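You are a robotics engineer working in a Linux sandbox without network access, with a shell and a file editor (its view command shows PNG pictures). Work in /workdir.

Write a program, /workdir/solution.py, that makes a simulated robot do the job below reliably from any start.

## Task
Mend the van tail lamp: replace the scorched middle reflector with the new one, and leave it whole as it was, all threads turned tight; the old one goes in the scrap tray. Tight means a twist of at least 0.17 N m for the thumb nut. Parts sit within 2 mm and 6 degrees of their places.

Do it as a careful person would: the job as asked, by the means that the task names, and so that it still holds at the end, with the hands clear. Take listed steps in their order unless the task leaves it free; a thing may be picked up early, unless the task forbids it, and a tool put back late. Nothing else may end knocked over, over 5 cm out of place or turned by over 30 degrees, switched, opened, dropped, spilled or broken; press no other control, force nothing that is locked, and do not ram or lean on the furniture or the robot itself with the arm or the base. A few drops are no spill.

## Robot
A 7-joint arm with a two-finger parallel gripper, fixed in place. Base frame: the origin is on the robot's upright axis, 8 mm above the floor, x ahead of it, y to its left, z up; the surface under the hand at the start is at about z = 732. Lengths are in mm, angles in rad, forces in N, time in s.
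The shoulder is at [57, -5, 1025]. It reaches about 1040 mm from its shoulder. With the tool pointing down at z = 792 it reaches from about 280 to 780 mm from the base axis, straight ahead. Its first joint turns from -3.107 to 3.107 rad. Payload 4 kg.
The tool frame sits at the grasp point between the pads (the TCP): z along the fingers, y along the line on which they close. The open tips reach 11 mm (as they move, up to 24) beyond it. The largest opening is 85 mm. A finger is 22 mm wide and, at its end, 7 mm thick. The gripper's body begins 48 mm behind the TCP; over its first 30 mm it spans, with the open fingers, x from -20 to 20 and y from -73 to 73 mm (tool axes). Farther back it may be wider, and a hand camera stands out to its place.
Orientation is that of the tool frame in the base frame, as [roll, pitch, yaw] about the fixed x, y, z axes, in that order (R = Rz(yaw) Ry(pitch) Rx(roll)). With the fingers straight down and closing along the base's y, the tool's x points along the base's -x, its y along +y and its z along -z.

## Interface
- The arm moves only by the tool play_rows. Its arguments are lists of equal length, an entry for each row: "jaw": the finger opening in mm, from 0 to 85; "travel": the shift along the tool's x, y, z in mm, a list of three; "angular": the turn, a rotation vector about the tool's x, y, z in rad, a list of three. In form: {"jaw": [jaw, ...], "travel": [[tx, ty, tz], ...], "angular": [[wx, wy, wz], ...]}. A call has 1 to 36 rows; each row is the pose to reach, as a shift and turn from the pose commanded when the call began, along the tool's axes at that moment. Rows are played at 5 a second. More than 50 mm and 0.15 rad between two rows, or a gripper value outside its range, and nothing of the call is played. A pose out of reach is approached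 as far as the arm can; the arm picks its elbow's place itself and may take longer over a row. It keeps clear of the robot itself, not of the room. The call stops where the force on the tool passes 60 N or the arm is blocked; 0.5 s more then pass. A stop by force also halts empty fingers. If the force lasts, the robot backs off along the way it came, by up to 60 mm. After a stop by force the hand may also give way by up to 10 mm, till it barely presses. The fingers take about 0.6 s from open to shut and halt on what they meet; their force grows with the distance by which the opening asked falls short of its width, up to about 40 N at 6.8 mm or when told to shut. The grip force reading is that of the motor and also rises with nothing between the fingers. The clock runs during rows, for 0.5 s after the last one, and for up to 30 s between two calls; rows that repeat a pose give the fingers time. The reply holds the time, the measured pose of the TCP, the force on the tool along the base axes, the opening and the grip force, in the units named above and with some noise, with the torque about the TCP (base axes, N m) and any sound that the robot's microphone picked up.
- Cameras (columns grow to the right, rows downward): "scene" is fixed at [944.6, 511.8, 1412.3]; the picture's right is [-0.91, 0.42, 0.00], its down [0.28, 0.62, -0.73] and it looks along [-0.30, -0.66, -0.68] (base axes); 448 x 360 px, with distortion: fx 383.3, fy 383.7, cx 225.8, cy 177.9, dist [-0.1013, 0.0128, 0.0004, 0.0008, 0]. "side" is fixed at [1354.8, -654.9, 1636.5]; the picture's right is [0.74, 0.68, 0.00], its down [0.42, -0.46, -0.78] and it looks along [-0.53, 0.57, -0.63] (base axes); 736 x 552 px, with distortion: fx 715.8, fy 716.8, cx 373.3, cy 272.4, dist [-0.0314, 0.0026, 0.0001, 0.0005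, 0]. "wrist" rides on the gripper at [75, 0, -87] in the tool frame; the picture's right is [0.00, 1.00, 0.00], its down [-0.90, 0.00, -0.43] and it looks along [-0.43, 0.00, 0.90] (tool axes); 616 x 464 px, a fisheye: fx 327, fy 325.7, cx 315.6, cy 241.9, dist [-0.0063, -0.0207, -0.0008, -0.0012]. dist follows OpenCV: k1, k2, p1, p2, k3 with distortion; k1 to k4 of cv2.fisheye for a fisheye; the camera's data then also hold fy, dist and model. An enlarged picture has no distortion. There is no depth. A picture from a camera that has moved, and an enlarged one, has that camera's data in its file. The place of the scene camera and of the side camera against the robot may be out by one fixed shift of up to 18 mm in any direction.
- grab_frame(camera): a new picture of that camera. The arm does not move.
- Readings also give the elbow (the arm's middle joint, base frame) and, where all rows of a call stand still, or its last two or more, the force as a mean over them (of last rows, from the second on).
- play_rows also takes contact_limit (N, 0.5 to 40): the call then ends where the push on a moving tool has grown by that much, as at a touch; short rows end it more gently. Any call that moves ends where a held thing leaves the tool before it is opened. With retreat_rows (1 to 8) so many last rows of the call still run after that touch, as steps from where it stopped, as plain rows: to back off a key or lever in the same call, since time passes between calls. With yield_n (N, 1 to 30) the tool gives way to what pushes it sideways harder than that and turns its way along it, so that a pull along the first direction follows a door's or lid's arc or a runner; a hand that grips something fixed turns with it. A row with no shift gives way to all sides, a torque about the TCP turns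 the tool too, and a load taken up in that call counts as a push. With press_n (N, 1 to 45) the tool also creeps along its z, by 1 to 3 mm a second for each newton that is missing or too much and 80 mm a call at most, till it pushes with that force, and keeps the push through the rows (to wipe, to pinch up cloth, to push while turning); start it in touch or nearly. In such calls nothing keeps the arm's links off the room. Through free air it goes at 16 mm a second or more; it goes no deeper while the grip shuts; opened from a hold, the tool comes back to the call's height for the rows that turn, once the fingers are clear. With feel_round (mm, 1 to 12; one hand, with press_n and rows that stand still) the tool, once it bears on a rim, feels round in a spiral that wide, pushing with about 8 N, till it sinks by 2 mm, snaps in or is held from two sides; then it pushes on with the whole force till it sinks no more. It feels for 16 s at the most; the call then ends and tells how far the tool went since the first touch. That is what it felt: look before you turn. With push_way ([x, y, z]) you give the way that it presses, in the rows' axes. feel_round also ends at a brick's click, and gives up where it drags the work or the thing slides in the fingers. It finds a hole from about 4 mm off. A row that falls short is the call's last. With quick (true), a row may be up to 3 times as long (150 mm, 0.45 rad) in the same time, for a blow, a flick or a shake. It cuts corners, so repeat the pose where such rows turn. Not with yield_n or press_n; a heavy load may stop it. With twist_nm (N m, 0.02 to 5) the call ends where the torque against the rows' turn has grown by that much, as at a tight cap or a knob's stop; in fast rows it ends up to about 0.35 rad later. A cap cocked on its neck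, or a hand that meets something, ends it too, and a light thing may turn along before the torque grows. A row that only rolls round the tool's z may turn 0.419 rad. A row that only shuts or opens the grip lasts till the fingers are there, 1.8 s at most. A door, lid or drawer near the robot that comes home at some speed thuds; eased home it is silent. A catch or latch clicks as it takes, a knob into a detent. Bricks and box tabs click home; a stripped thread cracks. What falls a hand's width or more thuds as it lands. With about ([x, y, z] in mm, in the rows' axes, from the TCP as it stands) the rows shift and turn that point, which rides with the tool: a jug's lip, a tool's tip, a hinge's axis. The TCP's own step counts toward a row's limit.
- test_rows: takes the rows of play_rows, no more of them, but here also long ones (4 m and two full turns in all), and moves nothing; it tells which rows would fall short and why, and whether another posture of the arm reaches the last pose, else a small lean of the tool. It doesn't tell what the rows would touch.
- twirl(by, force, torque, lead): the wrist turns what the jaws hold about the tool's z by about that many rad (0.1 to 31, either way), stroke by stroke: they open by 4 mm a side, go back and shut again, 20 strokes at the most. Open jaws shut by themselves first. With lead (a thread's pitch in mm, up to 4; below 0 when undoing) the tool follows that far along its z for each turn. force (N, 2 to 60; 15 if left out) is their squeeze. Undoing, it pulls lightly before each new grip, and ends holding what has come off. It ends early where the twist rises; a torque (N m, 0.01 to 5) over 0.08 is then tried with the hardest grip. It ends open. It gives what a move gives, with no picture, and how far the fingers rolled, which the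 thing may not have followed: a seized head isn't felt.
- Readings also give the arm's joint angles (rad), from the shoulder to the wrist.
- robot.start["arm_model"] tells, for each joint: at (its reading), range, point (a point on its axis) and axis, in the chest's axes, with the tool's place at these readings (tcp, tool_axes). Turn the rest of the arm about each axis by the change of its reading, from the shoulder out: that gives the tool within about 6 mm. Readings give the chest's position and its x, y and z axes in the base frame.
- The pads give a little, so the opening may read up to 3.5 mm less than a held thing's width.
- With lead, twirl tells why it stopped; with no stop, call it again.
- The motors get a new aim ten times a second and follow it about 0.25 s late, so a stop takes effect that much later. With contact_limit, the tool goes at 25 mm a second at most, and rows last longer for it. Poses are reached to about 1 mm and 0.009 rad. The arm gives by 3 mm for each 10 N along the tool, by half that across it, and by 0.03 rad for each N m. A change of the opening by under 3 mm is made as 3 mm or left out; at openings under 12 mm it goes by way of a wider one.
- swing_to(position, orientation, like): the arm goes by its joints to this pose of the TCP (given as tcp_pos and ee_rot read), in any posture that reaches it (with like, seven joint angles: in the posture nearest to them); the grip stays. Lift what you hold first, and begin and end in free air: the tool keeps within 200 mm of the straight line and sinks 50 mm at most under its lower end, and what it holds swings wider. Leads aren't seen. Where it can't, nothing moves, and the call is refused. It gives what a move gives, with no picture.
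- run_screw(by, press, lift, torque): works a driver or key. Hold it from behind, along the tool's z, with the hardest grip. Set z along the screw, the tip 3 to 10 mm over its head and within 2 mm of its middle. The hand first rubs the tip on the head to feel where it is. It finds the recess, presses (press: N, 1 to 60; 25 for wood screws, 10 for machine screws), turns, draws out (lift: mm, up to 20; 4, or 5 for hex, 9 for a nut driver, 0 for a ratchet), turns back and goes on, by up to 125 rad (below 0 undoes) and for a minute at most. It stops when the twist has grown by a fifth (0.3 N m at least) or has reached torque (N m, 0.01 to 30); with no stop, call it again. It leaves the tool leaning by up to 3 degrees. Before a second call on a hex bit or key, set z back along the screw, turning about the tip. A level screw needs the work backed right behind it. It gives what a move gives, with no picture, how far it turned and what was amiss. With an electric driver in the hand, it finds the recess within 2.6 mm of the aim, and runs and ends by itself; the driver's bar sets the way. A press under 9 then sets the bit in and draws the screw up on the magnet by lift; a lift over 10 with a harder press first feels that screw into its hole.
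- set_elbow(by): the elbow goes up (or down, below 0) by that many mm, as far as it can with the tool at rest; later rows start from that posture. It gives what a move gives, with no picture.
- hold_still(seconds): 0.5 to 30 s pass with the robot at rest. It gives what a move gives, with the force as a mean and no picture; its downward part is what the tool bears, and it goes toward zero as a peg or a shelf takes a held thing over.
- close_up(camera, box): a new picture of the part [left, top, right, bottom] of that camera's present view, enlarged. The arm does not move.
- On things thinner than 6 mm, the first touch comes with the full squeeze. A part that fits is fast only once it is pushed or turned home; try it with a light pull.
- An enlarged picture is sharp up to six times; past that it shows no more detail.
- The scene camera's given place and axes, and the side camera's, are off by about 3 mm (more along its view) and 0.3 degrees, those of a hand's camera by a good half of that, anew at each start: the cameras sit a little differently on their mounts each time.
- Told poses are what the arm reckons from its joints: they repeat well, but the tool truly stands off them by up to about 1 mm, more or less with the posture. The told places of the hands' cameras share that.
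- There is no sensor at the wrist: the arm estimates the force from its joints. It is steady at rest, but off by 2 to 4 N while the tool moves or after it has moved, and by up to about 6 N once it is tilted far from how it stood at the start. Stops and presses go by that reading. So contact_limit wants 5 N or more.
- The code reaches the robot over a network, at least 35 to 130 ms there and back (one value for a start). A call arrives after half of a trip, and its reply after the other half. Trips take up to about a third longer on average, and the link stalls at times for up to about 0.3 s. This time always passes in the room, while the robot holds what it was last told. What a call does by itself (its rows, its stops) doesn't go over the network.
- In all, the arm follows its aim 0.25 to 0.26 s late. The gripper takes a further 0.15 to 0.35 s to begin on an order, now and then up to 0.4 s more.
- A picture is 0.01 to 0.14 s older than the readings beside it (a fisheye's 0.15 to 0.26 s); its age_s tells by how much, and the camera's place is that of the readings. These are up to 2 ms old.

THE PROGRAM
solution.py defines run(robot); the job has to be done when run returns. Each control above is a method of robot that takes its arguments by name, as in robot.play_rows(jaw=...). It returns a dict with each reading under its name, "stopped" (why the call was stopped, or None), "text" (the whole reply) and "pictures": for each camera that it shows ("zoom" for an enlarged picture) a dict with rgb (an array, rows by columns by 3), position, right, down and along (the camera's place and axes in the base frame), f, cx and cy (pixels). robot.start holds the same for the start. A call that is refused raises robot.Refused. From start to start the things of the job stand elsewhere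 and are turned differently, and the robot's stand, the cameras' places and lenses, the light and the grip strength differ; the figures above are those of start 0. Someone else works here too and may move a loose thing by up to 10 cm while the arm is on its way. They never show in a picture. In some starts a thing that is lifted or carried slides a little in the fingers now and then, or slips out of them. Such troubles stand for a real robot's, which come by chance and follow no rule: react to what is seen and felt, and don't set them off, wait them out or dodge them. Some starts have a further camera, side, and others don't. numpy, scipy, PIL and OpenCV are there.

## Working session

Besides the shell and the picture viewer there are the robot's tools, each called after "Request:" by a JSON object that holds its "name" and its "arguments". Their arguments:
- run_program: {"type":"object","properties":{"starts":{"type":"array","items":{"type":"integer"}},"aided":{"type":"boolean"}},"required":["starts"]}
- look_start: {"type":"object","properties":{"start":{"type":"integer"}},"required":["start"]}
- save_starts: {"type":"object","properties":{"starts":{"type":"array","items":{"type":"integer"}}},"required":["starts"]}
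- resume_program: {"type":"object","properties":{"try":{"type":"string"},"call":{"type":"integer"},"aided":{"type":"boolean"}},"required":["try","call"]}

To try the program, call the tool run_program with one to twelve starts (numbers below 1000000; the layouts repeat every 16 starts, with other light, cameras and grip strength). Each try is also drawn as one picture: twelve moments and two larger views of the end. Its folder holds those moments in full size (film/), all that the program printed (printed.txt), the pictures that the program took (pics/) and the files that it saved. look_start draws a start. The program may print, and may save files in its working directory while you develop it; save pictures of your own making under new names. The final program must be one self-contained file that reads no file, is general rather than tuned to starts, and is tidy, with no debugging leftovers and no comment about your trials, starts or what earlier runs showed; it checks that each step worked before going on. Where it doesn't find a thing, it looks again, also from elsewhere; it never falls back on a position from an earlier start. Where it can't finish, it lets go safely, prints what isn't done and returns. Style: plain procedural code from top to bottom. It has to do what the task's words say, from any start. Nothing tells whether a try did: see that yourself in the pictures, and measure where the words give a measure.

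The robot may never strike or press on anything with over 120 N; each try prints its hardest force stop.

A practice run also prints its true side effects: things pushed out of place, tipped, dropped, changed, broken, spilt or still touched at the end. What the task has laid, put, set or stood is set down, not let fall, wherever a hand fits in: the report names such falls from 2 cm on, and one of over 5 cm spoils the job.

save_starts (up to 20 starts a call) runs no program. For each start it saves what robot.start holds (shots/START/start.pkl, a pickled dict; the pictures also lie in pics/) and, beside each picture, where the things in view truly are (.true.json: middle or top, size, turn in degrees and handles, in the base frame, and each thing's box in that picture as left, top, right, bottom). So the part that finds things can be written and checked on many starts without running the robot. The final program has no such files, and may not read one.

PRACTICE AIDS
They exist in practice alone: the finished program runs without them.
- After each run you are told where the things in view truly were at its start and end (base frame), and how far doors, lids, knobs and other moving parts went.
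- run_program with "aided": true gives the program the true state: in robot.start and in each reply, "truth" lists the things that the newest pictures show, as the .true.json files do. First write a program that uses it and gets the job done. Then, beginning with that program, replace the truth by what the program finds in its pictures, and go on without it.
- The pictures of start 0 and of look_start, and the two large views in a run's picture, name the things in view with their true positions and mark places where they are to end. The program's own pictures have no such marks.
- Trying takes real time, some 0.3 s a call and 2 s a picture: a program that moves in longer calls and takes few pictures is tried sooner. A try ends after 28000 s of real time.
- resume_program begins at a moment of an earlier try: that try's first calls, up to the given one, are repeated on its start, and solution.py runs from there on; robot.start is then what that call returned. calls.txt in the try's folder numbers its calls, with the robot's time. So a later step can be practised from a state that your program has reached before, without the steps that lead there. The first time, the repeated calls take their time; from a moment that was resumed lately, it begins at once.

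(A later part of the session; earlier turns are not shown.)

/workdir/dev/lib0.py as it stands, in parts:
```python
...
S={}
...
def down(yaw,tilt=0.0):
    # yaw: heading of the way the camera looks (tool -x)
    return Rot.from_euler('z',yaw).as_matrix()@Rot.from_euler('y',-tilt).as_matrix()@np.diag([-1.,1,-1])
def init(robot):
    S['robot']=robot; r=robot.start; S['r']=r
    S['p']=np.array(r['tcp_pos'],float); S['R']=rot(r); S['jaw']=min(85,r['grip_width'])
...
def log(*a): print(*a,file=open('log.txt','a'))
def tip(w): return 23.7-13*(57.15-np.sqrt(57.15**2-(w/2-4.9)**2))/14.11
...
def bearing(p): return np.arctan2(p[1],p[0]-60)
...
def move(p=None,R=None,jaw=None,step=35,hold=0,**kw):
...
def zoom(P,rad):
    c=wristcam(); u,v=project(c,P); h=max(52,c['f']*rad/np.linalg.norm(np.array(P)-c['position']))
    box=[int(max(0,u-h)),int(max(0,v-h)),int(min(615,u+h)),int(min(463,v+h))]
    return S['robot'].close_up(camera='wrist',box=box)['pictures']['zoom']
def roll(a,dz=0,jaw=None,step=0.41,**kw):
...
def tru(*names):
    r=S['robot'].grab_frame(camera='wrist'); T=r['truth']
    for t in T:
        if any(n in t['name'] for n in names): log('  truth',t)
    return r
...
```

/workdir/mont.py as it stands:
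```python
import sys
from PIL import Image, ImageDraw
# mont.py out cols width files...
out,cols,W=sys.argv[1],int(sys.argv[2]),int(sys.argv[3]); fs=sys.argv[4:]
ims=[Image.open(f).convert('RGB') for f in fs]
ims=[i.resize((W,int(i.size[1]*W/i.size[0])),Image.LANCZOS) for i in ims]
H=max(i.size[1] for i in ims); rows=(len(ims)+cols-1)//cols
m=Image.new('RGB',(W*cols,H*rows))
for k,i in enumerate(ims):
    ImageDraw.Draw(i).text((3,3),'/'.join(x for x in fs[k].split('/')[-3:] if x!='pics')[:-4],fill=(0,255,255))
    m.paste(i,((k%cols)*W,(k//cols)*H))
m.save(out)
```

View /workdir/pics/m.png

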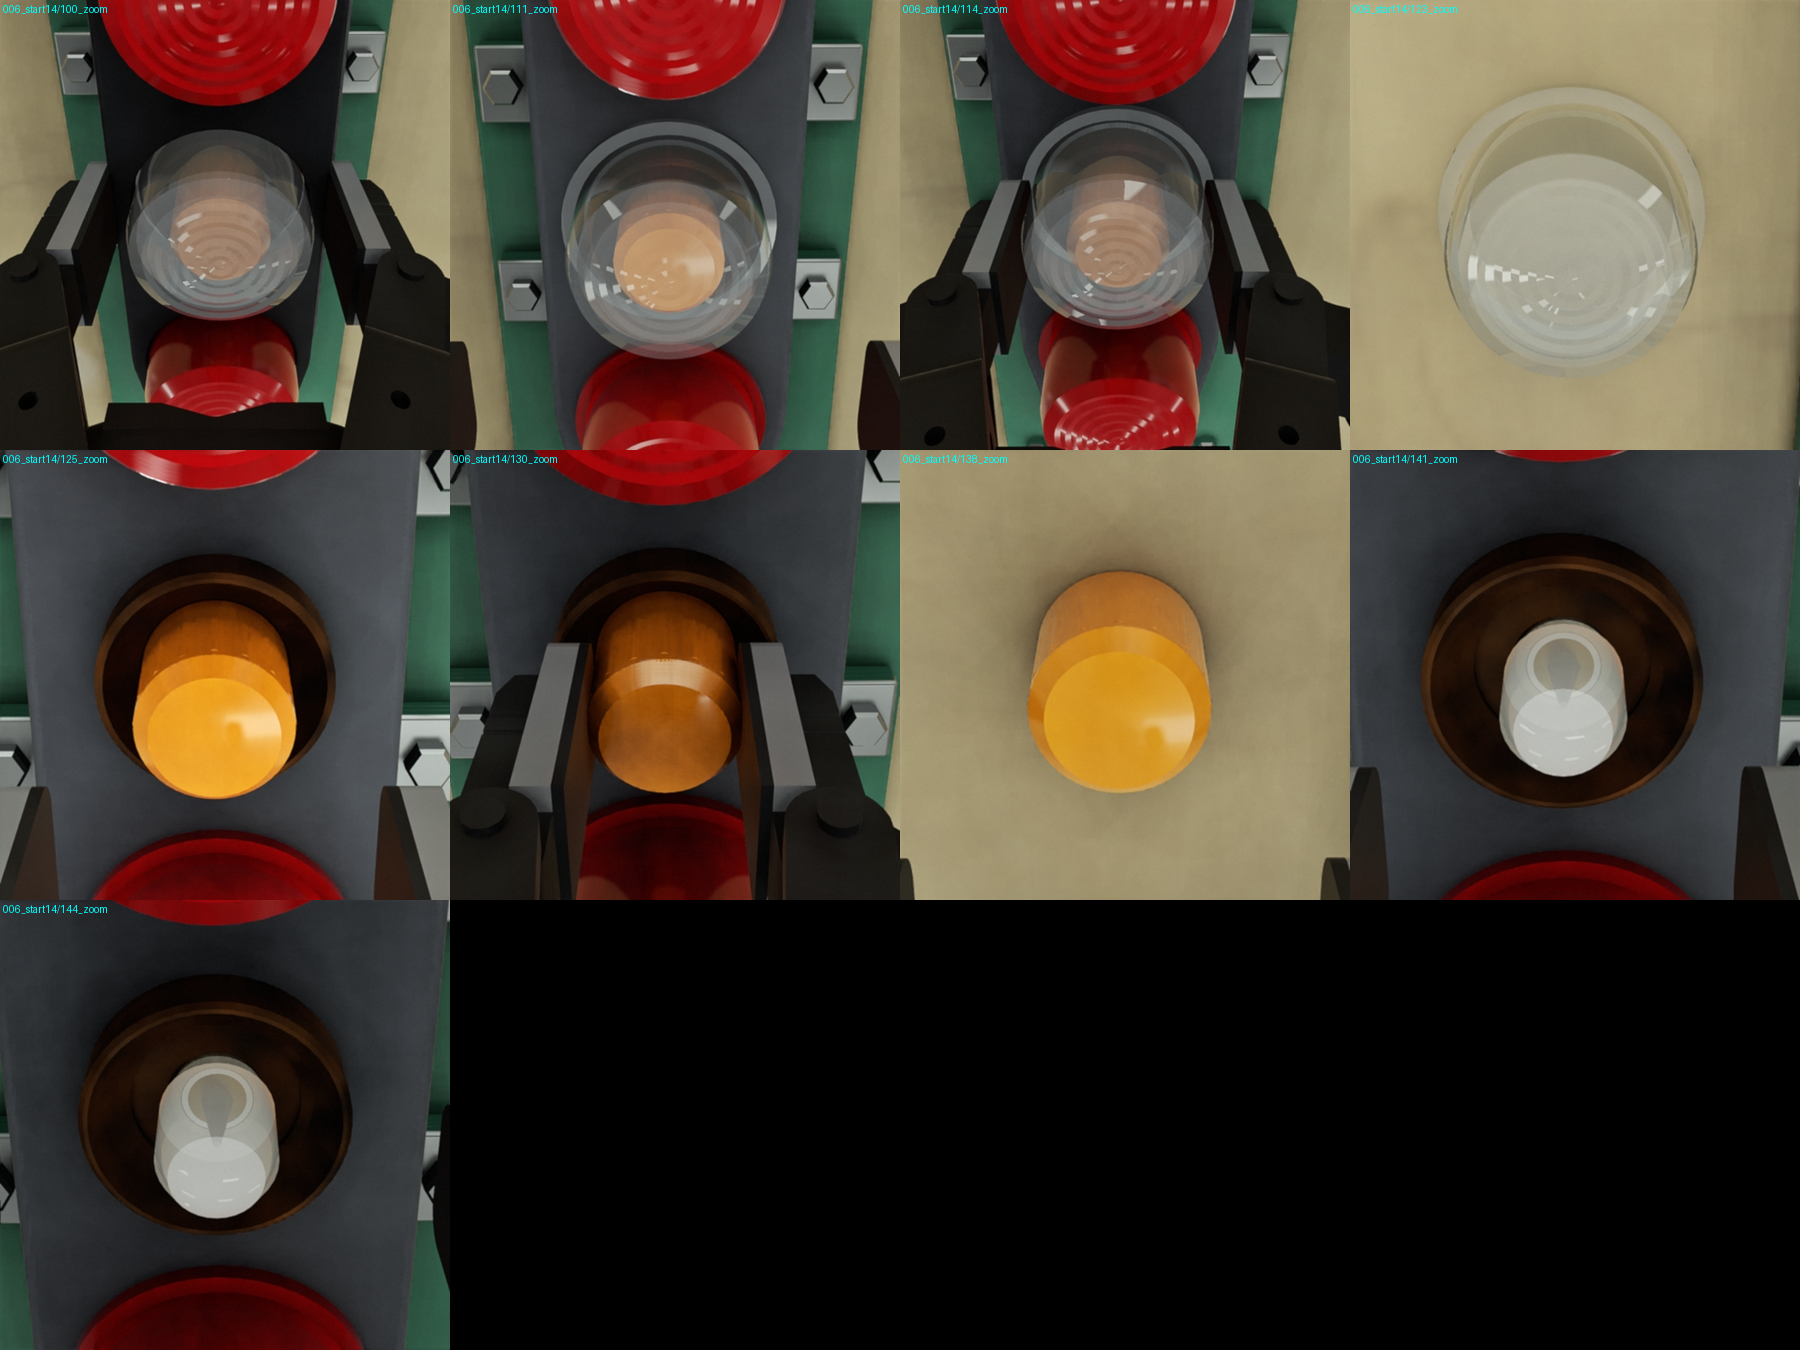

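```bash
cd /workdir; cat > lg.sh <<'E'
#!/bin/bash
# compact log of the last run
D=$(ls -d runs/* | tail -1)
sed -e 's/ r\[[^]]*\]//' -e 's/the force on the tool changed.*/F/' -e 's/ j7=[^ ]* el=[0-9]*//' -e "s/'size': \[[^]]*\], //" -e "s/'name': //" $D/log.txt | cut -c1-${1:-170}
E
chmod +x lg.sh; ./lg.sh | tail -52 | grep -v truth | grep -E 'g[1-9][0-9]|stopped' | head -24
cat > dev/e1.py <<'E'
def run(robot):
    init(robot)
    T=748.5; c=np.array([671,-136,0.])
    move(c+[0,0,T+43.5+tip(17)],down(np.radians(-90.6)),jaw=30,step=10); move(jaw=15); zoom(c+[0,0,T+40],30)
    r=move(S['p']+[0,0,5],step=1,contact_limit=8); tru('bulb')
    if not r['stopped']:
        r=move(S['p']+[0,0,35],step=3,contact_limit=8); tru('bulb');zoom(c+[0,0,T+50],30)
    else:
        roll(1.0,twist_nm=0.3); tru('bulb')
        r=move(S['p']+[0,0,5],step=1,contact_limit=8); tru('bulb')
E
cat dev/lib0.py dev/e1.py > solution.py
```

```text
move [ 671.  -136.   802.3] t228.0 p[671.0,-135.0,803.1] F[-0.3,-0.9,2.4] M[0.11,0.05,-0.04] w57.6 g45.2 
move [ 671.  -136.   852.3] t231.4 p[670.9,-135.3,852.7] F[-0.7,0.3,-0.8] M[-0.12,-0.04,-0.17] w57.6 g46.1 
move [ 480.  -100.   852.3] t233.3 p[479.7,-99.4,852.5] F[1.5,-0.3,0.4] M[0.29,0.3,-0.07] w57.6 g45.5 
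move [ 480.  -100.   778.5] t235.2 p[480.2,-100.6,779.0] F[-0.2,0.6,1.3] M[-0.02,0.14,-0.16] w57.6 g45.2 
move [ 480.  -100.   758.5] t237.4 p[480.3,-100.6,768.3] F[-1.0,0.6,2.5] M[0.03,-0.11,-0.08] w57.6 g45.3 stopped in row 8: F
move [ 671.  -136.   811.3] t246.4 p[670.6,-135.8,810.8] F[-0.2,0.3,2.0] M[-0.05,-0.01,0.05] w46.4 g46.0 
move [ 671.  -136.   861.3] t250.5 p[670.7,-136.3,860.3] F[-0.1,0.4,0.8] M[0.01,0.07,-0.17] w46.4 g45.2 
move [ 570.  -130.   861.3] t251.9 p[569.4,-130.0,860.1] F[0.4,-0.8,1.2] M[0.16,0.16,-0.06] w46.4 g45.3 
move [ 570.  -130.   790.5] t253.8 p[569.9,-130.0,789.7] F[0.7,0.3,0.6] M[-0.09,0.15,-0.11] w46.4 g46.2 
move [ 570.  -130.   768.5] t256.1 p[570.2,-130.0,778.8] F[1.6,-0.6,1.8] M[0.12,0.22,0.04] w46.4 g45.8 stopped in row 9: F
move [ 671.  -136.   816.7] t264.1 p[670.9,-137.0,816.7] F[-0.1,0.7,0.9] M[-0.1,0.16,0.0] w24.3 g18.4 
move [ 671.  -136.   866.7] t267.4 p[671.1,-136.2,867.1] F[0.7,0.7,1.2] M[-0.02,0.2,-0.32] w24.3 g17.7 
move [570.  -50.  866.7] t269.0 p[570.2,-50.7,866.6] F[-0.3,-0.5,0.7] M[0.18,0.02,-0.01] w24.3 g17.7 
move [570.  -50.  794.5] t270.3 p[569.9,-50.3,794.6] F[0.4,0.9,2.1] M[-0.15,0.07,-0.08] w24.3 g18.0 
move [570.  -50.  773.5] t272.6 p[570.0,-50.2,783.9] F[-1.1,0.0,2.4] M[0.03,-0.05,0.07] w24.3 g17.5 stopped in row 9: F
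```

Request:
{"name": "resume_program", "arguments": {"try": "006_start14", "call": 115, "aided": true}}

```text
start 14: the program ran to its end; ended at 290 s after 10 calls; force stops 0; side effects: van bulb1 is still touched; picture: runs/007_start14/film.png
truly, at the start (base frame, mm): reflector middle [544.0, -253.0, 759.0], turned -9.0 degrees; amber bulb hood middle [671.0, -136.0, 795.0], turned -91.0 degrees; lamp lens middle [672.0, -76.0, 797.0], turned -91.0 degrees; lamp lens middle [671.0, -136.0, 797.0], turned -91.0 degrees; lamp lens middle [670.0, -196.0, 797.0], turned -91.0 degrees; lamp bezel middle [671.0, -136.0, 788.0], turned -91.0 degrees; thumb nut middle [672.0, -14.0, 800.0], turned -91.0 degrees; thumb nut middle [670.0, -258.0, 800.0], turned -91.0 degrees; scorched middle reflector middle [671.0, -136.0, 781.0], turned -91.0 degrees; lamp scrap top [724.0, 133.0, 752.0], turned -91.0 degrees
truly, at the end (base frame, mm): reflector middle [544.0, -253.0, 759.0], turned -9.0 degrees; amber bulb hood middle [570.0, -50.0, 762.0], turned -91.0 degrees; lamp lens middle [672.0, -76.0, 797.0], turned -91.0 degrees; lamp lens middle [570.0, -130.0, 765.0], turned -91.0 degrees; lamp lens middle [670.0, -196.0, 797.0], turned -91.0 degrees; lamp bezel middle [480.0, -101.0, 753.0], turned -91.0 degrees; bulb middle [671.0, -136.0, 789.0], turned -57.0 degrees; thumb nut middle [581.0, 30.0, 755.0], turned 128.0 degrees; thumb nut middle [581.0, 80.0, 755.0], turned 149.0 degrees; scorched middle reflector middle [671.0, -136.0, 781.0], turned -91.0 degrees; lamp scrap top [724.0, 133.0, 752.0], turned -91.0 degrees; bulb holder middle [728.0, -387.0, 756.0], turned -91.0 degrees; scrap tray middle [724.0, 133.0, 763.0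], turned -91.0 degrees; leaflet middle [970.0, -116.0, 881.0], turned -78.0 degrees
```

```bash
cd /workdir; ./lg.sh | grep -v holder
```

```text
move [ 671.  -136.   815.6] t282.4 p[670.4,-135.8,815.3] F[1.0,0.9,2.1] M[-0.02,0.17,-0.04] w29.4 g0.0 
move [ 671.  -136.   815.6] t283.6 p[670.9,-135.9,815.6] F[0.8,0.7,1.8] M[-0.01,0.11,-0.08] w16.6 g17.5 
move [ 671.  -136.   820.6] t285.6 p[670.9,-135.9,815.6] F[0.4,1.0,1.7] M[-0.04,0.16,-0.08] w16.6 g17.3 stopped in row 5: F
  truth {'amber bulb hood', 'centre': [570.0, -50.0, 762.0], 'yaw': -91.0, 'tilt': 0, 'foot_top_z': [748.0, 775.0]}
  truth {'bulb', 'centre': [671.0, -136.0, 789.0], 'yaw': -91.0, 'tilt': 0, 'foot_top_z': [774.0, 805.0]}
roll 1.0 t287.6 p[671.1,-135.8,816.2] F[1.4,0.6,2.3] M[0.03,0.36,-0.07] w16.6 g18.5 
  truth {'amber bulb hood', 'centre': [570.0, -50.0, 762.0], 'yaw': -91.0, 'tilt': 0, 'foot_top_z': [748.0, 775.0]}
  truth {'bulb', 'centre': [671.0, -136.0, 789.0], 'yaw': -57.0, 'tilt': 0, 'foot_top_z': [774.0, 805.0]}
move [ 671.  -136.   820.6] t289.5 p[671.1,-135.8,816.2] F[1.0,0.2,2.4] M[0.02,0.34,-0.06] w16.6 g18.0 stopped in row 5: F
  truth {'amber bulb hood', 'centre': [570.0, -50.0, 762.0], 'yaw': -91.0, 'tilt': 0, 'foot_top_z': [748.0, 775.0]}
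  truth {'bulb', 'centre': [671.0, -136.0, 789.0], 'yaw': -57.0, 'tilt': 0, 'foot_top_z': [774.0, 805.0]}
```

```bash
cd /workdir; sed -i "s/if any(n in t\['name'\] for n in names)/if any(t['name'].endswith(n) for n in names)/" dev/lib0.py; cat > dev/e1.py <<'E'
def run(robot):
    init(robot)
    T=748.5; c=np.array([671,-136,0.])
    move(c+[0,0,T+100],down(np.radians(30)))
    move(c+[0,0,T+43.5+tip(17)],jaw=30,step=10); move(jaw=15)
    for k in range(4):
        roll(0.25); tru('bulb')
    roll(4,dz=0.5); tru('bulb')
    for k in range(4):
        p=S['p'].copy()
        r=move(S['p']+[0,0,5],step=1,contact_limit=8)
        if not r['stopped']: break
        move(p,jaw=28);roll(-5);move(jaw=15);roll(5,dz=0.5); tru('bulb')
    r=move(S['p']+[0,0,35],step=3,contact_limit=12); tru('bulb');zoom(c+[0,0,T+50],30)
E
cat dev/lib0.py dev/e1.py > solution.py
```

```text
(no output)
```

Request:
{"name": "resume_program", "arguments": {"try": "006_start14", "call": 115, "aided": true}}

```text
start 14: the program ran to its end; ended at 359 s after 41 calls; force stops 0; side effects: van bulb1 is still touched; picture: runs/008_start14/film.png
truly, at the start (base frame, mm): reflector middle [544.0, -253.0, 759.0], turned -9.0 degrees; amber bulb hood middle [671.0, -136.0, 795.0], turned -91.0 degrees; lamp lens middle [672.0, -76.0, 797.0], turned -91.0 degrees; lamp lens middle [671.0, -136.0, 797.0], turned -91.0 degrees; lamp lens middle [670.0, -196.0, 797.0], turned -91.0 degrees; lamp bezel middle [671.0, -136.0, 788.0], turned -91.0 degrees; thumb nut middle [672.0, -14.0, 800.0], turned -91.0 degrees; thumb nut middle [670.0, -258.0, 800.0], turned -91.0 degrees; scorched middle reflector middle [671.0, -136.0, 781.0], turned -91.0 degrees; lamp scrap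 top [724.0, 133.0, 752.0], turned -91.0 degrees
truly, at the end (base frame, mm): reflector middle [544.0, -253.0, 759.0], turned -9.0 degrees; amber bulb hood middle [570.0, -50.0, 762.0], turned -91.0 degrees; lamp lens middle [672.0, -76.0, 797.0], turned -91.0 degrees; lamp lens middle [570.0, -130.0, 765.0], turned -91.0 degrees; lamp lens middle [670.0, -196.0, 797.0], turned -91.0 degrees; lamp bezel middle [480.0, -101.0, 753.0], turned -91.0 degrees; bulb middle [671.0, -136.0, 789.0], turned 152.0 degrees; thumb nut middle [581.0, 30.0, 755.0], turned 128.0 degrees; thumb nut middle [581.0, 80.0, 755.0], turned 149.0 degrees; scorched middle reflector middle [671.0, -136.0, 781.0], turned -91.0 degrees; lamp scrap top [724.0, 133.0, 752.0], turned -91.0 degrees; bulb holder middle [728.0, -387.0, 756.0], turned -91.0 degrees; scrap tray middle [724.0, 133.0, 763.0], turned -91.0 degrees; leaflet middle [970.0, -116.0, 881.0], turned -78.0 degrees
```

```bash
cd /workdir; ./lg.sh
```

```text
move [ 671.  -136.   848.5] t287.6 p[670.6,-136.4,848.2] F[2.3,-0.3,2.3] M[0.07,0.34,-0.07] w39.7 g0.0 
move [ 671.  -136.   815.6] t288.9 p[670.5,-135.6,815.4] F[-0.5,0.0,1.3] M[0.09,0.02,-0.03] w29.4 g0.0 
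move [ 671.  -136.   815.6] t290.1 p[671.0,-136.0,815.3] F[-0.6,-0.3,1.5] M[0.1,0.06,-0.07] w16.6 g16.5 
roll 0.25 t291.1 p[671.0,-136.0,815.4] F[-1.3,0.7,0.7] M[0.07,-0.11,-0.13] w16.6 g16.8 
  truth {'bulb', 'centre': [671.0, -136.0, 789.0], 'yaw': -82.0, 'tilt': 0, 'foot_top_z': [774.0, 805.0]}
roll 0.25 t292.0 p[671.0,-136.0,815.4] F[0.5,0.0,1.3] M[0.09,0.15,-0.1] w16.6 g16.5 
  truth {'bulb', 'centre': [671.0, -136.0, 789.0], 'yaw': -74.0, 'tilt': 0, 'foot_top_z': [774.0, 805.0]}
roll 0.25 t292.9 p[671.0,-135.9,815.5] F[0.3,1.7,1.5] M[-0.02,0.03,-0.11] w16.6 g16.8 
  truth {'bulb', 'centre': [671.0, -136.0, 789.0], 'yaw': -66.0, 'tilt': 0, 'foot_top_z': [774.0, 805.0]}
roll 0.25 t293.8 p[671.0,-136.1,815.6] F[1.3,0.2,1.7] M[0.17,0.12,-0.09] w16.6 g16.7 
  truth {'bulb', 'centre': [671.0, -136.0, 789.0], 'yaw': -57.0, 'tilt': 0, 'foot_top_z': [774.0, 805.0]}
roll 4 t298.2 p[671.2,-136.1,816.0] F[-0.9,-0.1,1.0] M[0.28,0.04,-0.02] w16.6 g16.9 
  truth {'bulb', 'centre': [671.0, -136.0, 789.0], 'yaw': 53.0, 'tilt': 0, 'foot_top_z': [774.0, 805.0]}
move [ 671.  -136.   821.1] t300.1 p[671.2,-136.1,816.0] F[-1.2,-0.2,1.0] M[0.28,0.03,-0.01] w16.6 g16.4 stopped in row 5: F
move [ 671.  -136.   816.1] t301.3 p[671.3,-136.1,816.3] F[-0.6,-0.8,1.6] M[0.31,-0.02,-0.07] w28.2 g0.0 
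roll -5 t306.3 p[670.8,-136.2,816.2] F[0.5,1.1,1.6] M[-0.12,0.26,-0.07] w28.2 g0.1 
move [ 671.  -136.   816.1] t307.7 p[670.8,-136.1,816.1] F[0.6,1.4,1.5] M[-0.17,0.27,-0.08] w16.6 g16.2 
roll 5 t313.4 p[671.1,-136.2,817.1] F[-1.0,1.5,1.2] M[0.01,-0.06,-0.02] w16.6 g17.7 
  truth {'bulb', 'centre': [671.0, -136.0, 789.0], 'yaw': 169.0, 'tilt': 0, 'foot_top_z': [774.0, 805.0]}
move [ 671.  -136.   821.6] t315.2 p[671.2,-136.1,817.1] F[-1.8,1.1,1.1] M[-0.01,-0.03,-0.03] w16.6 g17.1 stopped in row 5: F
move [ 671.  -136.   816.6] t316.4 p[671.2,-136.2,817.3] F[-0.8,0.4,1.7] M[-0.02,-0.01,-0.07] w27.5 g0.1 
roll -5 t321.5 p[671.0,-136.1,816.8] F[-0.7,0.4,0.5] M[-0.01,-0.1,-0.06] w27.5 g0.0 
move [ 671.  -136.   816.6] t322.9 p[670.9,-136.3,816.7] F[-0.5,0.4,0.5] M[-0.01,-0.07,-0.08] w16.6 g16.3 
roll 5 t328.5 p[670.9,-135.8,817.4] F[-0.1,1.0,1.7] M[-0.02,-0.01,-0.09] w16.6 g17.5 
  truth {'bulb', 'centre': [671.0, -136.0, 789.0], 'yaw': -76.0, 'tilt': 0, 'foot_top_z': [774.0, 805.0]}
move [ 671.  -136.   822.1] t330.3 p[670.9,-135.8,817.4] F[-0.5,1.0,1.9] M[-0.03,0.0,-0.09] w16.6 g17.3 stopped in row 5: F
move [ 671.  -136.   817.1] t331.3 p[671.0,-135.9,817.6] F[-0.2,0.4,2.0] M[-0.05,-0.01,-0.1] w27.5 g0.0 
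roll -5 t336.5 p[671.1,-136.6,817.4] F[0.2,-0.4,1.8] M[0.13,0.14,0.05] w27.5 g0.1 
move [ 671.  -136.   817.1] t337.6 p[670.8,-136.4,817.4] F[-0.3,-0.7,1.6] M[0.15,0.12,0.07] w16.6 g18.0 
roll 5 t342.5 p[670.8,-135.6,817.8] F[1.4,0.8,2.5] M[0.16,0.2,-0.04] w16.6 g17.5 
  truth {'bulb', 'centre': [671.0, -136.0, 789.0], 'yaw': 43.0, 'tilt': 0, 'foot_top_z': [774.0, 805.0]}
move [ 671.  -136.   822.6] t344.3 p[670.8,-135.6,817.8] F[1.0,-0.4,2.5] M[0.16,0.23,-0.02] w16.6 g17.6 stopped in row 5: F
move [ 671.  -136.   817.6] t345.3 p[671.1,-136.1,818.3] F[0.5,-0.6,2.2] M[0.12,0.07,-0.07] w27.5 g0.1 
roll -5 t350.3 p[670.9,-135.7,817.3] F[0.1,0.2,1.4] M[-0.05,0.03,0.03] w27.5 g0.1 
move [ 671.  -136.   817.6] t351.7 p[670.9,-136.0,818.2] F[-0.7,-0.6,4.1] M[0.08,0.02,-0.02] w16.6 g16.4 
roll 5 t357.1 p[670.7,-135.8,818.6] F[0.1,0.8,-0.1] M[0.05,-0.01,-0.12] w16.6 g17.4 
  truth {'bulb', 'centre': [671.0, -136.0, 789.0], 'yaw': 152.0, 'tilt': 0, 'foot_top_z': [774.0, 805.0]}
move [ 671.  -136.   853.1] t358.6 p[670.7,-135.8,818.7] F[-0.2,0.3,0.5] M[0.05,0.02,-0.13] w16.6 g17.3 stopped in row 4: F
  truth {'bulb', 'centre': [671.0, -136.0, 789.0], 'yaw': 152.0, 'tilt': 0, 'foot_top_z': [774.0, 805.0]}
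```

```bash
cd /workdir; cat > dev/e1.py <<'E'
def run(robot):
    init(robot)
    T=748.5; c=np.array([671,-136,0.]); H=np.array([728,-387,0.])
    hb=bearing(H)+np.pi
    move(H+[-40,20,T+80],down(hb,-0.2),jaw=85); z=zoom(H+[0,0,T+16],55)
    g=z['rgb'].astype(float).sum(2); n,lab,st,ce=cv2.connectedComponentsWithStats((g<0.55*np.median(g)).astype(np.uint8))
    holes=[]
    for s,q in zip(st,ce):
        d=z['along']+z['right']*(q[0]-z['cx'])/z['f']+z['down']*(q[1]-z['cy'])/z['f']; P=z['position']+d*(T+16-z['position'][2])/d[2]
        if 500<s[4]<6000 and np.linalg.norm((P-H)[:2])<35: holes.append(P); log(P,s)
    hole=min(holes,key=lambda p:np.hypot(*p[:2]))*[1,1,0]
    R=down(bearing(c)+np.pi,-0.2); off=-R[:,2]*(tip(17)-5)
    move(c+[0,0,T+100],R,jaw=30)
    move(c+off+[0,0,T+75]); move(c+off+[0,0,T+50],step=10); move(jaw=0); zoom(c+[0,0,T+45],25)
    for k in range(10):
        r=move(S['p']+[0,0,2],step=1,hold=2)
    tru('bulb')
    move(S['p']+[0,0,30],step=3);tru('bulb');zoom(S['p']-off-[0,0,8],25)
    move(hole+off+[0,0,T+100],down(hb,-0.2)); move(hole+off+[0,0,T+46]); zoom(S['p']-off-[0,0,12],25)
    move(hole+off+[0,0,T+20],step=2,contact_limit=6);tru('bulb')
    move(jaw=35); move(S['p']+[0,0,50],step=10); tru('bulb'); zoom(hole+[0,0,T+25],25)
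    move(S['p']+[0,0,30])
    move(c+[0,0,T+110],down(np.radians(-90.6)),jaw=55); zoom(c+[0,0,T+35],30)
    move(c+[0,0,T+33.5+tip(40)],step=10); move(jaw=0); zoom(c+[0,0,T+35],30)
    for k in range(5):
        r=move(S['p']+[0,0,2],step=1,hold=2)
    move(c+[0,0,T+120],step=10); tru('reflector')
    move([724,125,T+120],down(np.pi)); move([724,125,T+48]);move([724,125,T+25],step=2,contact_limit=6)
    move(jaw=55); move([724,125,T+110]); tru('reflector'); zoom([724,133,T+10],80)
    move(c+[0,0,T+100],down(np.radians(-90.6)),jaw=55); zoom(c+[0,0,T+30],25)
    move(c+[0,0,T+60]); zoom(c+[0,0,T+30],25)
    N=np.array([544,-253,0.])
    move(c+[0,0,T+110]);move(N+[0,0,T+110]);move(N+[0,0,T+80]); zoom(N+[0,0,T+10],30)
    move(N+[0,50,T+55],down(np.radians(-90.6),0.5)); zoom(N+[0,0,T+10],30)
    move(N+[0,0,T+80],down(np.radians(-90.6)))
    move(N+[0,0,T+11.5+tip(40)],step=10); move(jaw=0); zoom(N+[0,0,T+13],30)
    move(N+[0,0,T+120]);move(c+[0,0,T+120]);move(c+[0,0,T+72]);move(c+[0,0,T+48],step=2,contact_limit=8); tru('reflector')
    move(jaw=55); move(c+[0,0,T+100]); zoom(c+[0,0,T+35],30); tru('reflector')
E
cat dev/lib0.py dev/e1.py > solution.py
```

```text
(no output)
```

Request:
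{"name": "resume_program", "arguments": {"try": "006_start14", "call": 115, "aided": true}}

```text
start 14: the program crashed; ended at 299 s after 13 calls; force stops 0; side effects: van bulb1 is still touched; picture: runs/009_start14/film.png
truly, at the start (base frame, mm): reflector middle [544.0, -253.0, 759.0], turned -9.0 degrees; amber bulb hood middle [671.0, -136.0, 795.0], turned -91.0 degrees; lamp lens middle [672.0, -76.0, 797.0], turned -91.0 degrees; lamp lens middle [671.0, -136.0, 797.0], turned -91.0 degrees; lamp lens middle [670.0, -196.0, 797.0], turned -91.0 degrees; lamp bezel middle [671.0, -136.0, 788.0], turned -91.0 degrees; thumb nut middle [672.0, -14.0, 800.0], turned -91.0 degrees; thumb nut middle [670.0, -258.0, 800.0], turned -91.0 degrees; scorched middle reflector middle [671.0, -136.0, 781.0], turned -91.0 degrees; lamp scrap top [724.0, 133.0, 752.0], turned -91.0 degrees
truly, at the end (base frame, mm): reflector middle [544.0, -253.0, 759.0], turned -9.0 degrees; amber bulb hood middle [570.0, -50.0, 762.0], turned -91.0 degrees; lamp lens middle [672.0, -76.0, 797.0], turned -91.0 degrees; lamp lens middle [570.0, -130.0, 765.0], turned -91.0 degrees; lamp lens middle [670.0, -196.0, 797.0], turned -91.0 degrees; lamp bezel middle [480.0, -101.0, 753.0], turned -91.0 degrees; bulb middle [671.0, -136.0, 789.0], turned -91.0 degrees; thumb nut middle [581.0, 30.0, 755.0], turned 128.0 degrees; thumb nut middle [581.0, 80.0, 755.0], turned 149.0 degrees; scorched middle reflector middle [671.0, -136.0, 781.0], turned -91.0 degrees; lamp scrap top [724.0, 133.0, 752.0], turned -91.0 degrees; bulb holder middle [728.0, -387.0, 756.0], turned -91.0 degrees; scrap tray middle [724.0, 133.0, 763.0], turned -91.0 degrees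; leaflet middle [970.0, -116.0, 881.0], turned -78.0 degrees
Traceback (most recent call last):
  File "solution.py", line 104, in run
    r=move(S['p']+[0,0,2],step=1,hold=2)
  File "solution.py", line 40, in move
    elif np.linalg.norm(np.array(r['tcp_pos'])-p)>8: raise RuntimeError(r['text'])
                                                     ^^^^^^^^^^^^^^^^^^^^^^^^^^^^^
RuntimeError: time_s: 298.9
tcp_pos: [667.5, -135.2, 816.9]
ee_rot: [-3.142, -0.196, -0.213]
force: [2.9, -0.6, -17.2]
mean force: [2.82, -0.64, -17.02]
moment: [0.18, -0.07, -0.12]
grip_width: 16.6
grasp_force: 46.0
joint angles: [-0.33, 0.843, -0.199, 1.379, 0.22, 0.745, -0.15]
elbow: [355.0, -106.8, 1305.8]
joints allow a turn about the tool's z of: [3.665, -3.84]
chest position: [0.5, -0.2, 1025.0]
chest axes: [[1.0, 0.0, -0.0005], [0.0, 1.0, 0.0001], [0.0005, -0.0001, 1.0]]
```

```bash
cd /workdir; ./lg.sh | sed -e 's/ M\[[^]]*\]//' | grep -v 'g0\.[0-9] $'; D=$(ls -d runs/* | tail -1); python3 mont.py pics/m.png 5 380 $D/pics/*zoom.png
```

```text
[ 727.76905357 -409.02539931  764.5       ] [ 385  259   48   50 1889]
[ 702.43105012 -387.54935271  764.5       ] [ 219  353  314  175 3129]
[ 728.09381575 -360.18831365  764.5       ] [ 179  381   47   46 1692]
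move [ 667.4 -135.2  816.7] t291.9 p[667.3,-135.2,816.6] F[0.0,0.5,2.8] w16.6 g46.0 
move [ 667.4 -135.2  818.7] t293.4 p[667.4,-135.2,816.6] F[0.4,0.1,-2.3] w16.6 g44.9 
move [ 667.4 -135.2  820.7] t294.8 p[667.4,-135.2,816.6] F[0.0,-0.1,-8.1] w16.6 g45.7 
move [ 667.4 -135.2  822.7] t296.2 p[667.5,-135.2,816.7] F[0.3,-0.7,-11.4] w16.6 g45.8 
move [ 667.4 -135.2  824.7] t297.5 p[667.5,-135.2,816.8] F[2.1,0.1,-14.2] w16.6 g46.0 
move [ 667.4 -135.2  826.7] t298.9 p[667.5,-135.2,816.9] F[2.9,-0.6,-17.2] w16.6 g46.0 
```

View /workdir/pics/m.png

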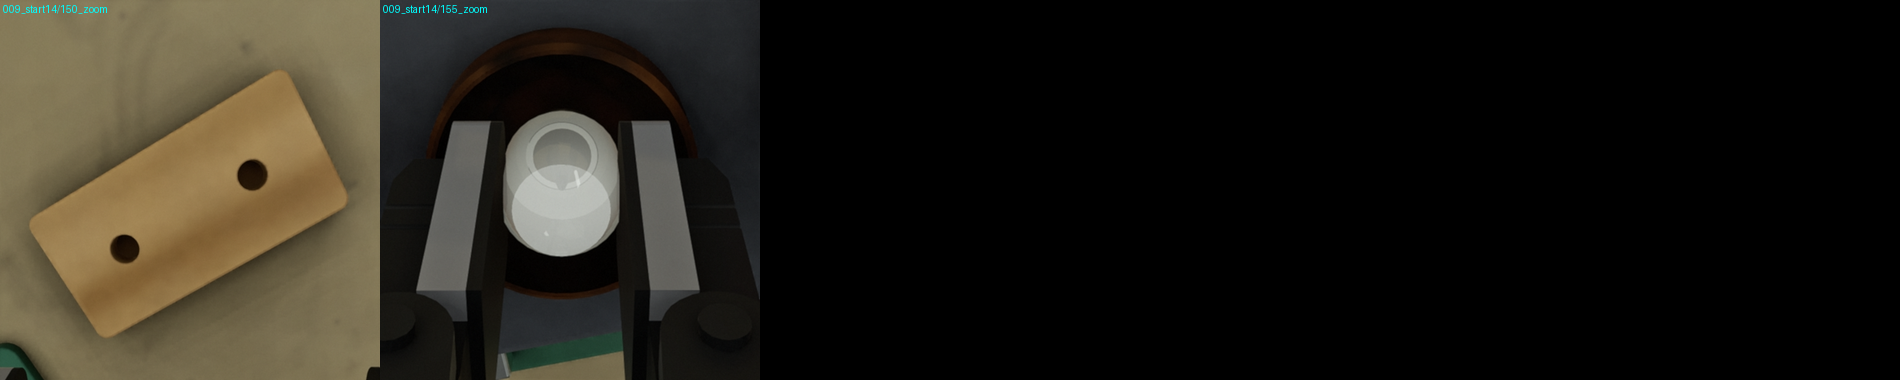

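```bash
cd /workdir; sed -i 's/-p)>8: raise/-p)>40: raise/' dev/lib0.py; python3 - <<'E'
s=open('dev/e1.py').read()
s=s.replace("500<s[4]<6000 and","500<s[4]<6000 and s[2]<70 and")
s=s.replace("""    for k in range(10):
        r=move(S['p']+[0,0,2],step=1,hold=2)
    tru('bulb')
""","""    z0=S['r']['tcp_pos'][2]
    for k in range(15):
        r=move(S['p']+[0,0,2],step=1,hold=2)
        if r['tcp_pos'][2]>z0+8: break
        if r['force'][2]<-42: return
    tru('bulb')
""")
open('dev/e1.py','w').write(s)
E
cat dev/lib0.py dev/e1.py > solution.py
```

```text
(no output)
```

Request:
{"name": "resume_program", "arguments": {"try": "006_start14", "call": 115, "aided": true}}

```text
start 14: the program ran to its end; ended at 370 s after 74 calls; force stops 0; side effects: none; picture: runs/010_start14/film.png
truly, at the start (base frame, mm): reflector middle [544.0, -253.0, 759.0], turned -9.0 degrees; amber bulb hood middle [671.0, -136.0, 795.0], turned -91.0 degrees; lamp lens middle [672.0, -76.0, 797.0], turned -91.0 degrees; lamp lens middle [671.0, -136.0, 797.0], turned -91.0 degrees; lamp lens middle [670.0, -196.0, 797.0], turned -91.0 degrees; lamp bezel middle [671.0, -136.0, 788.0], turned -91.0 degrees; thumb nut middle [672.0, -14.0, 800.0], turned -91.0 degrees; thumb nut middle [670.0, -258.0, 800.0], turned -91.0 degrees; scorched middle reflector middle [671.0, -136.0, 781.0], turned -91.0 degrees; lamp scrap top [724.0, 133.0, 752.0], turned -91.0 degrees
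truly, at the end (base frame, mm): reflector middle [671.0, -136.0, 781.0], turned -9.0 degrees; amber bulb hood middle [570.0, -50.0, 762.0], turned -91.0 degrees; lamp lens middle [672.0, -76.0, 797.0], turned -91.0 degrees; lamp lens middle [570.0, -130.0, 765.0], turned -91.0 degrees; lamp lens middle [670.0, -196.0, 797.0], turned -91.0 degrees; lamp bezel middle [480.0, -101.0, 753.0], turned -91.0 degrees; bulb middle [728.0, -362.0, 771.0], turned -108.0 degrees; thumb nut middle [581.0, 30.0, 755.0], turned 128.0 degrees; thumb nut middle [581.0, 80.0, 755.0], turned 149.0 degrees; scorched middle reflector middle [724.0, 125.0, 763.0], turned 179.0 degrees; lamp scrap top [724.0, 133.0, 752.0], turned -91.0 degrees; bulb holder middle [728.0, -387.0, 756.0], turned -91.0 degrees; scrap tray middle [724.0, 133.0, 763.0], turned -91.0 degrees; leaflet middle [970.0, -116.0, 881.0], turned -78.0 degrees
```

```bash
cd /workdir; ./lg.sh | sed -e 's/ M\[[^]]*\]//' | grep -v 'g0\.[0-9] $' | tail -n +8; D=$(ls -d runs/* | tail -1); python3 mont.py pics/m.png 4 420 $(ls $D/pics/*zoom.png | tail -n +3)
```

```text
move [ 667.4 -135.2  826.7] t298.7 p[667.6,-135.2,817.3] F[6.3,0.5,-11.1] w16.6 g45.8 
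move [ 667.4 -135.2  828.7] t300.1 p[667.6,-135.2,817.3] F[7.3,0.1,-13.9] w16.6 g45.8 
move [ 667.4 -135.2  830.7] t301.4 p[667.5,-135.2,817.4] F[8.7,0.0,-16.7] w16.6 g45.7 
move [ 667.4 -135.2  832.7] t302.8 p[667.5,-135.2,817.5] F[9.9,-0.2,-19.5] w16.6 g46.0 
move [ 667.4 -135.2  834.7] t304.2 p[667.5,-135.2,817.5] F[11.3,-0.5,-22.5] w16.6 g45.2 
move [ 667.4 -135.2  836.7] t305.6 p[667.3,-135.8,836.9] F[-0.5,-0.5,1.2] w16.6 g45.6 
  truth {'bulb', 'centre': [671.0, -137.0, 809.0], 'yaw': -92.0, 'tilt': 2, 'foot_top_z': [793.0, 824.0]}
move [ 667.4 -135.2  866.7] t308.3 p[666.9,-135.6,867.3] F[-0.3,-0.2,0.5] w16.6 g45.9 
  truth {'bulb', 'centre': [671.0, -137.0, 839.0], 'yaw': -92.0, 'tilt': 2, 'foot_top_z': [823.0, 854.0]}
move [ 724.5 -359.4  866.7] t310.4 p[724.6,-360.0,866.5] F[0.2,1.1,1.7] w16.6 g46.2 
move [ 724.5 -359.4  812.7] t311.6 p[724.8,-359.5,812.4] F[-1.1,0.6,3.1] w16.6 g45.7 
move [ 724.5 -359.4  786.7] t314.4 p[725.1,-359.8,798.9] F[-1.6,1.1,3.4] w16.6 g45.5 stopped in row 11: F
  truth {'bulb', 'centre': [729.0, -362.0, 771.0], 'yaw': -109.0, 'tilt': 1, 'foot_top_z': [755.0, 787.0]}
  truth {'bulb', 'centre': [728.0, -362.0, 771.0], 'yaw': -108.0, 'tilt': 3, 'foot_top_z': [755.0, 787.0]}
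move [ 671.  -136.   803.8] t325.9 p[671.0,-136.3,804.1] F[-0.7,0.4,1.4] w39.7 g45.4 
move [ 671.  -136.   805.8] t327.4 p[670.9,-136.2,806.3] F[-0.9,0.4,0.9] w39.7 g46.2 
move [ 671.  -136.   807.8] t328.8 p[670.8,-136.2,808.0] F[-0.6,0.8,1.2] w39.7 g46.2 
move [ 671.  -136.   809.8] t330.1 p[670.8,-136.2,810.3] F[-0.3,0.9,0.9] w39.7 g45.7 
move [ 671.  -136.   811.8] t331.6 p[670.7,-136.0,812.0] F[-0.5,0.7,1.2] w39.7 g45.5 
move [ 671.  -136.   813.8] t333.0 p[670.7,-136.1,813.9] F[-0.6,0.2,0.7] w39.7 g45.6 
move [ 671.  -136.   868.5] t334.9 p[670.4,-136.5,868.8] F[-0.1,0.1,1.5] w39.7 g45.5 
  truth {'reflector', 'centre': [544.0, -253.0, 759.0], 'yaw': -9.0, 'tilt': 0, 'foot_top_z': [749.0, 769.0]}
  truth {'scorched middle reflector', 'centre': [670.0, -137.0, 845.0], 'yaw': -91.0, 'tilt': 0, 'foot_top_z': [835.0, 856.0]}
move [724.  125.  868.5] t337.9 p[723.6,124.6,868.0] F[-0.5,-1.3,1.8] w39.7 g45.6 
move [724.  125.  796.5] t339.1 p[723.8,124.2,796.6] F[-0.2,0.9,2.7] w39.7 g46.0 
move [724.  125.  773.5] t341.7 p[724.0,124.9,785.7] F[0.6,0.0,1.1] w39.7 g45.7 stopped in row 10: F
  truth {'reflector', 'centre': [544.0, -253.0, 759.0], 'yaw': -9.0, 'tilt': 0, 'foot_top_z': [749.0, 769.0]}
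  truth {'scorched middle reflector', 'centre': [724.0, 125.0, 763.0], 'yaw': 179.0, 'tilt': 0, 'foot_top_z': [753.0, 773.0]}
move [ 544.  -253.   781.8] t358.9 p[543.9,-253.9,782.5] F[0.2,0.6,0.5] w39.0 g45.5 
move [ 544.  -253.   868.5] t361.0 p[544.1,-253.4,867.9] F[0.2,0.5,1.6] w39.0 g45.6 
move [ 671.  -136.   868.5] t363.3 p[670.1,-137.2,868.0] F[0.9,0.0,1.1] w39.0 g46.1 
move [ 671.  -136.   820.5] t364.3 p[670.2,-136.4,819.9] F[0.6,-0.1,3.3] w39.0 g45.8 
move [ 671.  -136.   796.5] t367.4 p[671.2,-137.1,804.4] F[-0.4,0.5,1.8] w39.0 g45.7 stopped in row 12: F
  truth {'reflector', 'centre': [671.0, -136.0, 781.0], 'yaw': -9.0, 'tilt': 0, 'foot_top_z': [771.0, 791.0]}
  truth {'scorched middle reflector', 'centre': [724.0, 125.0, 763.0], 'yaw': 179.0, 'tilt': 0, 'foot_top_z': [753.0, 773.0]}
  truth {'reflector', 'centre': [671.0, -136.0, 781.0], 'yaw': -9.0, 'tilt': 0, 'foot_top_z': [771.0, 791.0]}
  truth {'scorched middle reflector', 'centre': [724.0, 125.0, 763.0], 'yaw': 179.0, 'tilt': 0, 'foot_top_z': [753.0, 773.0]}
```

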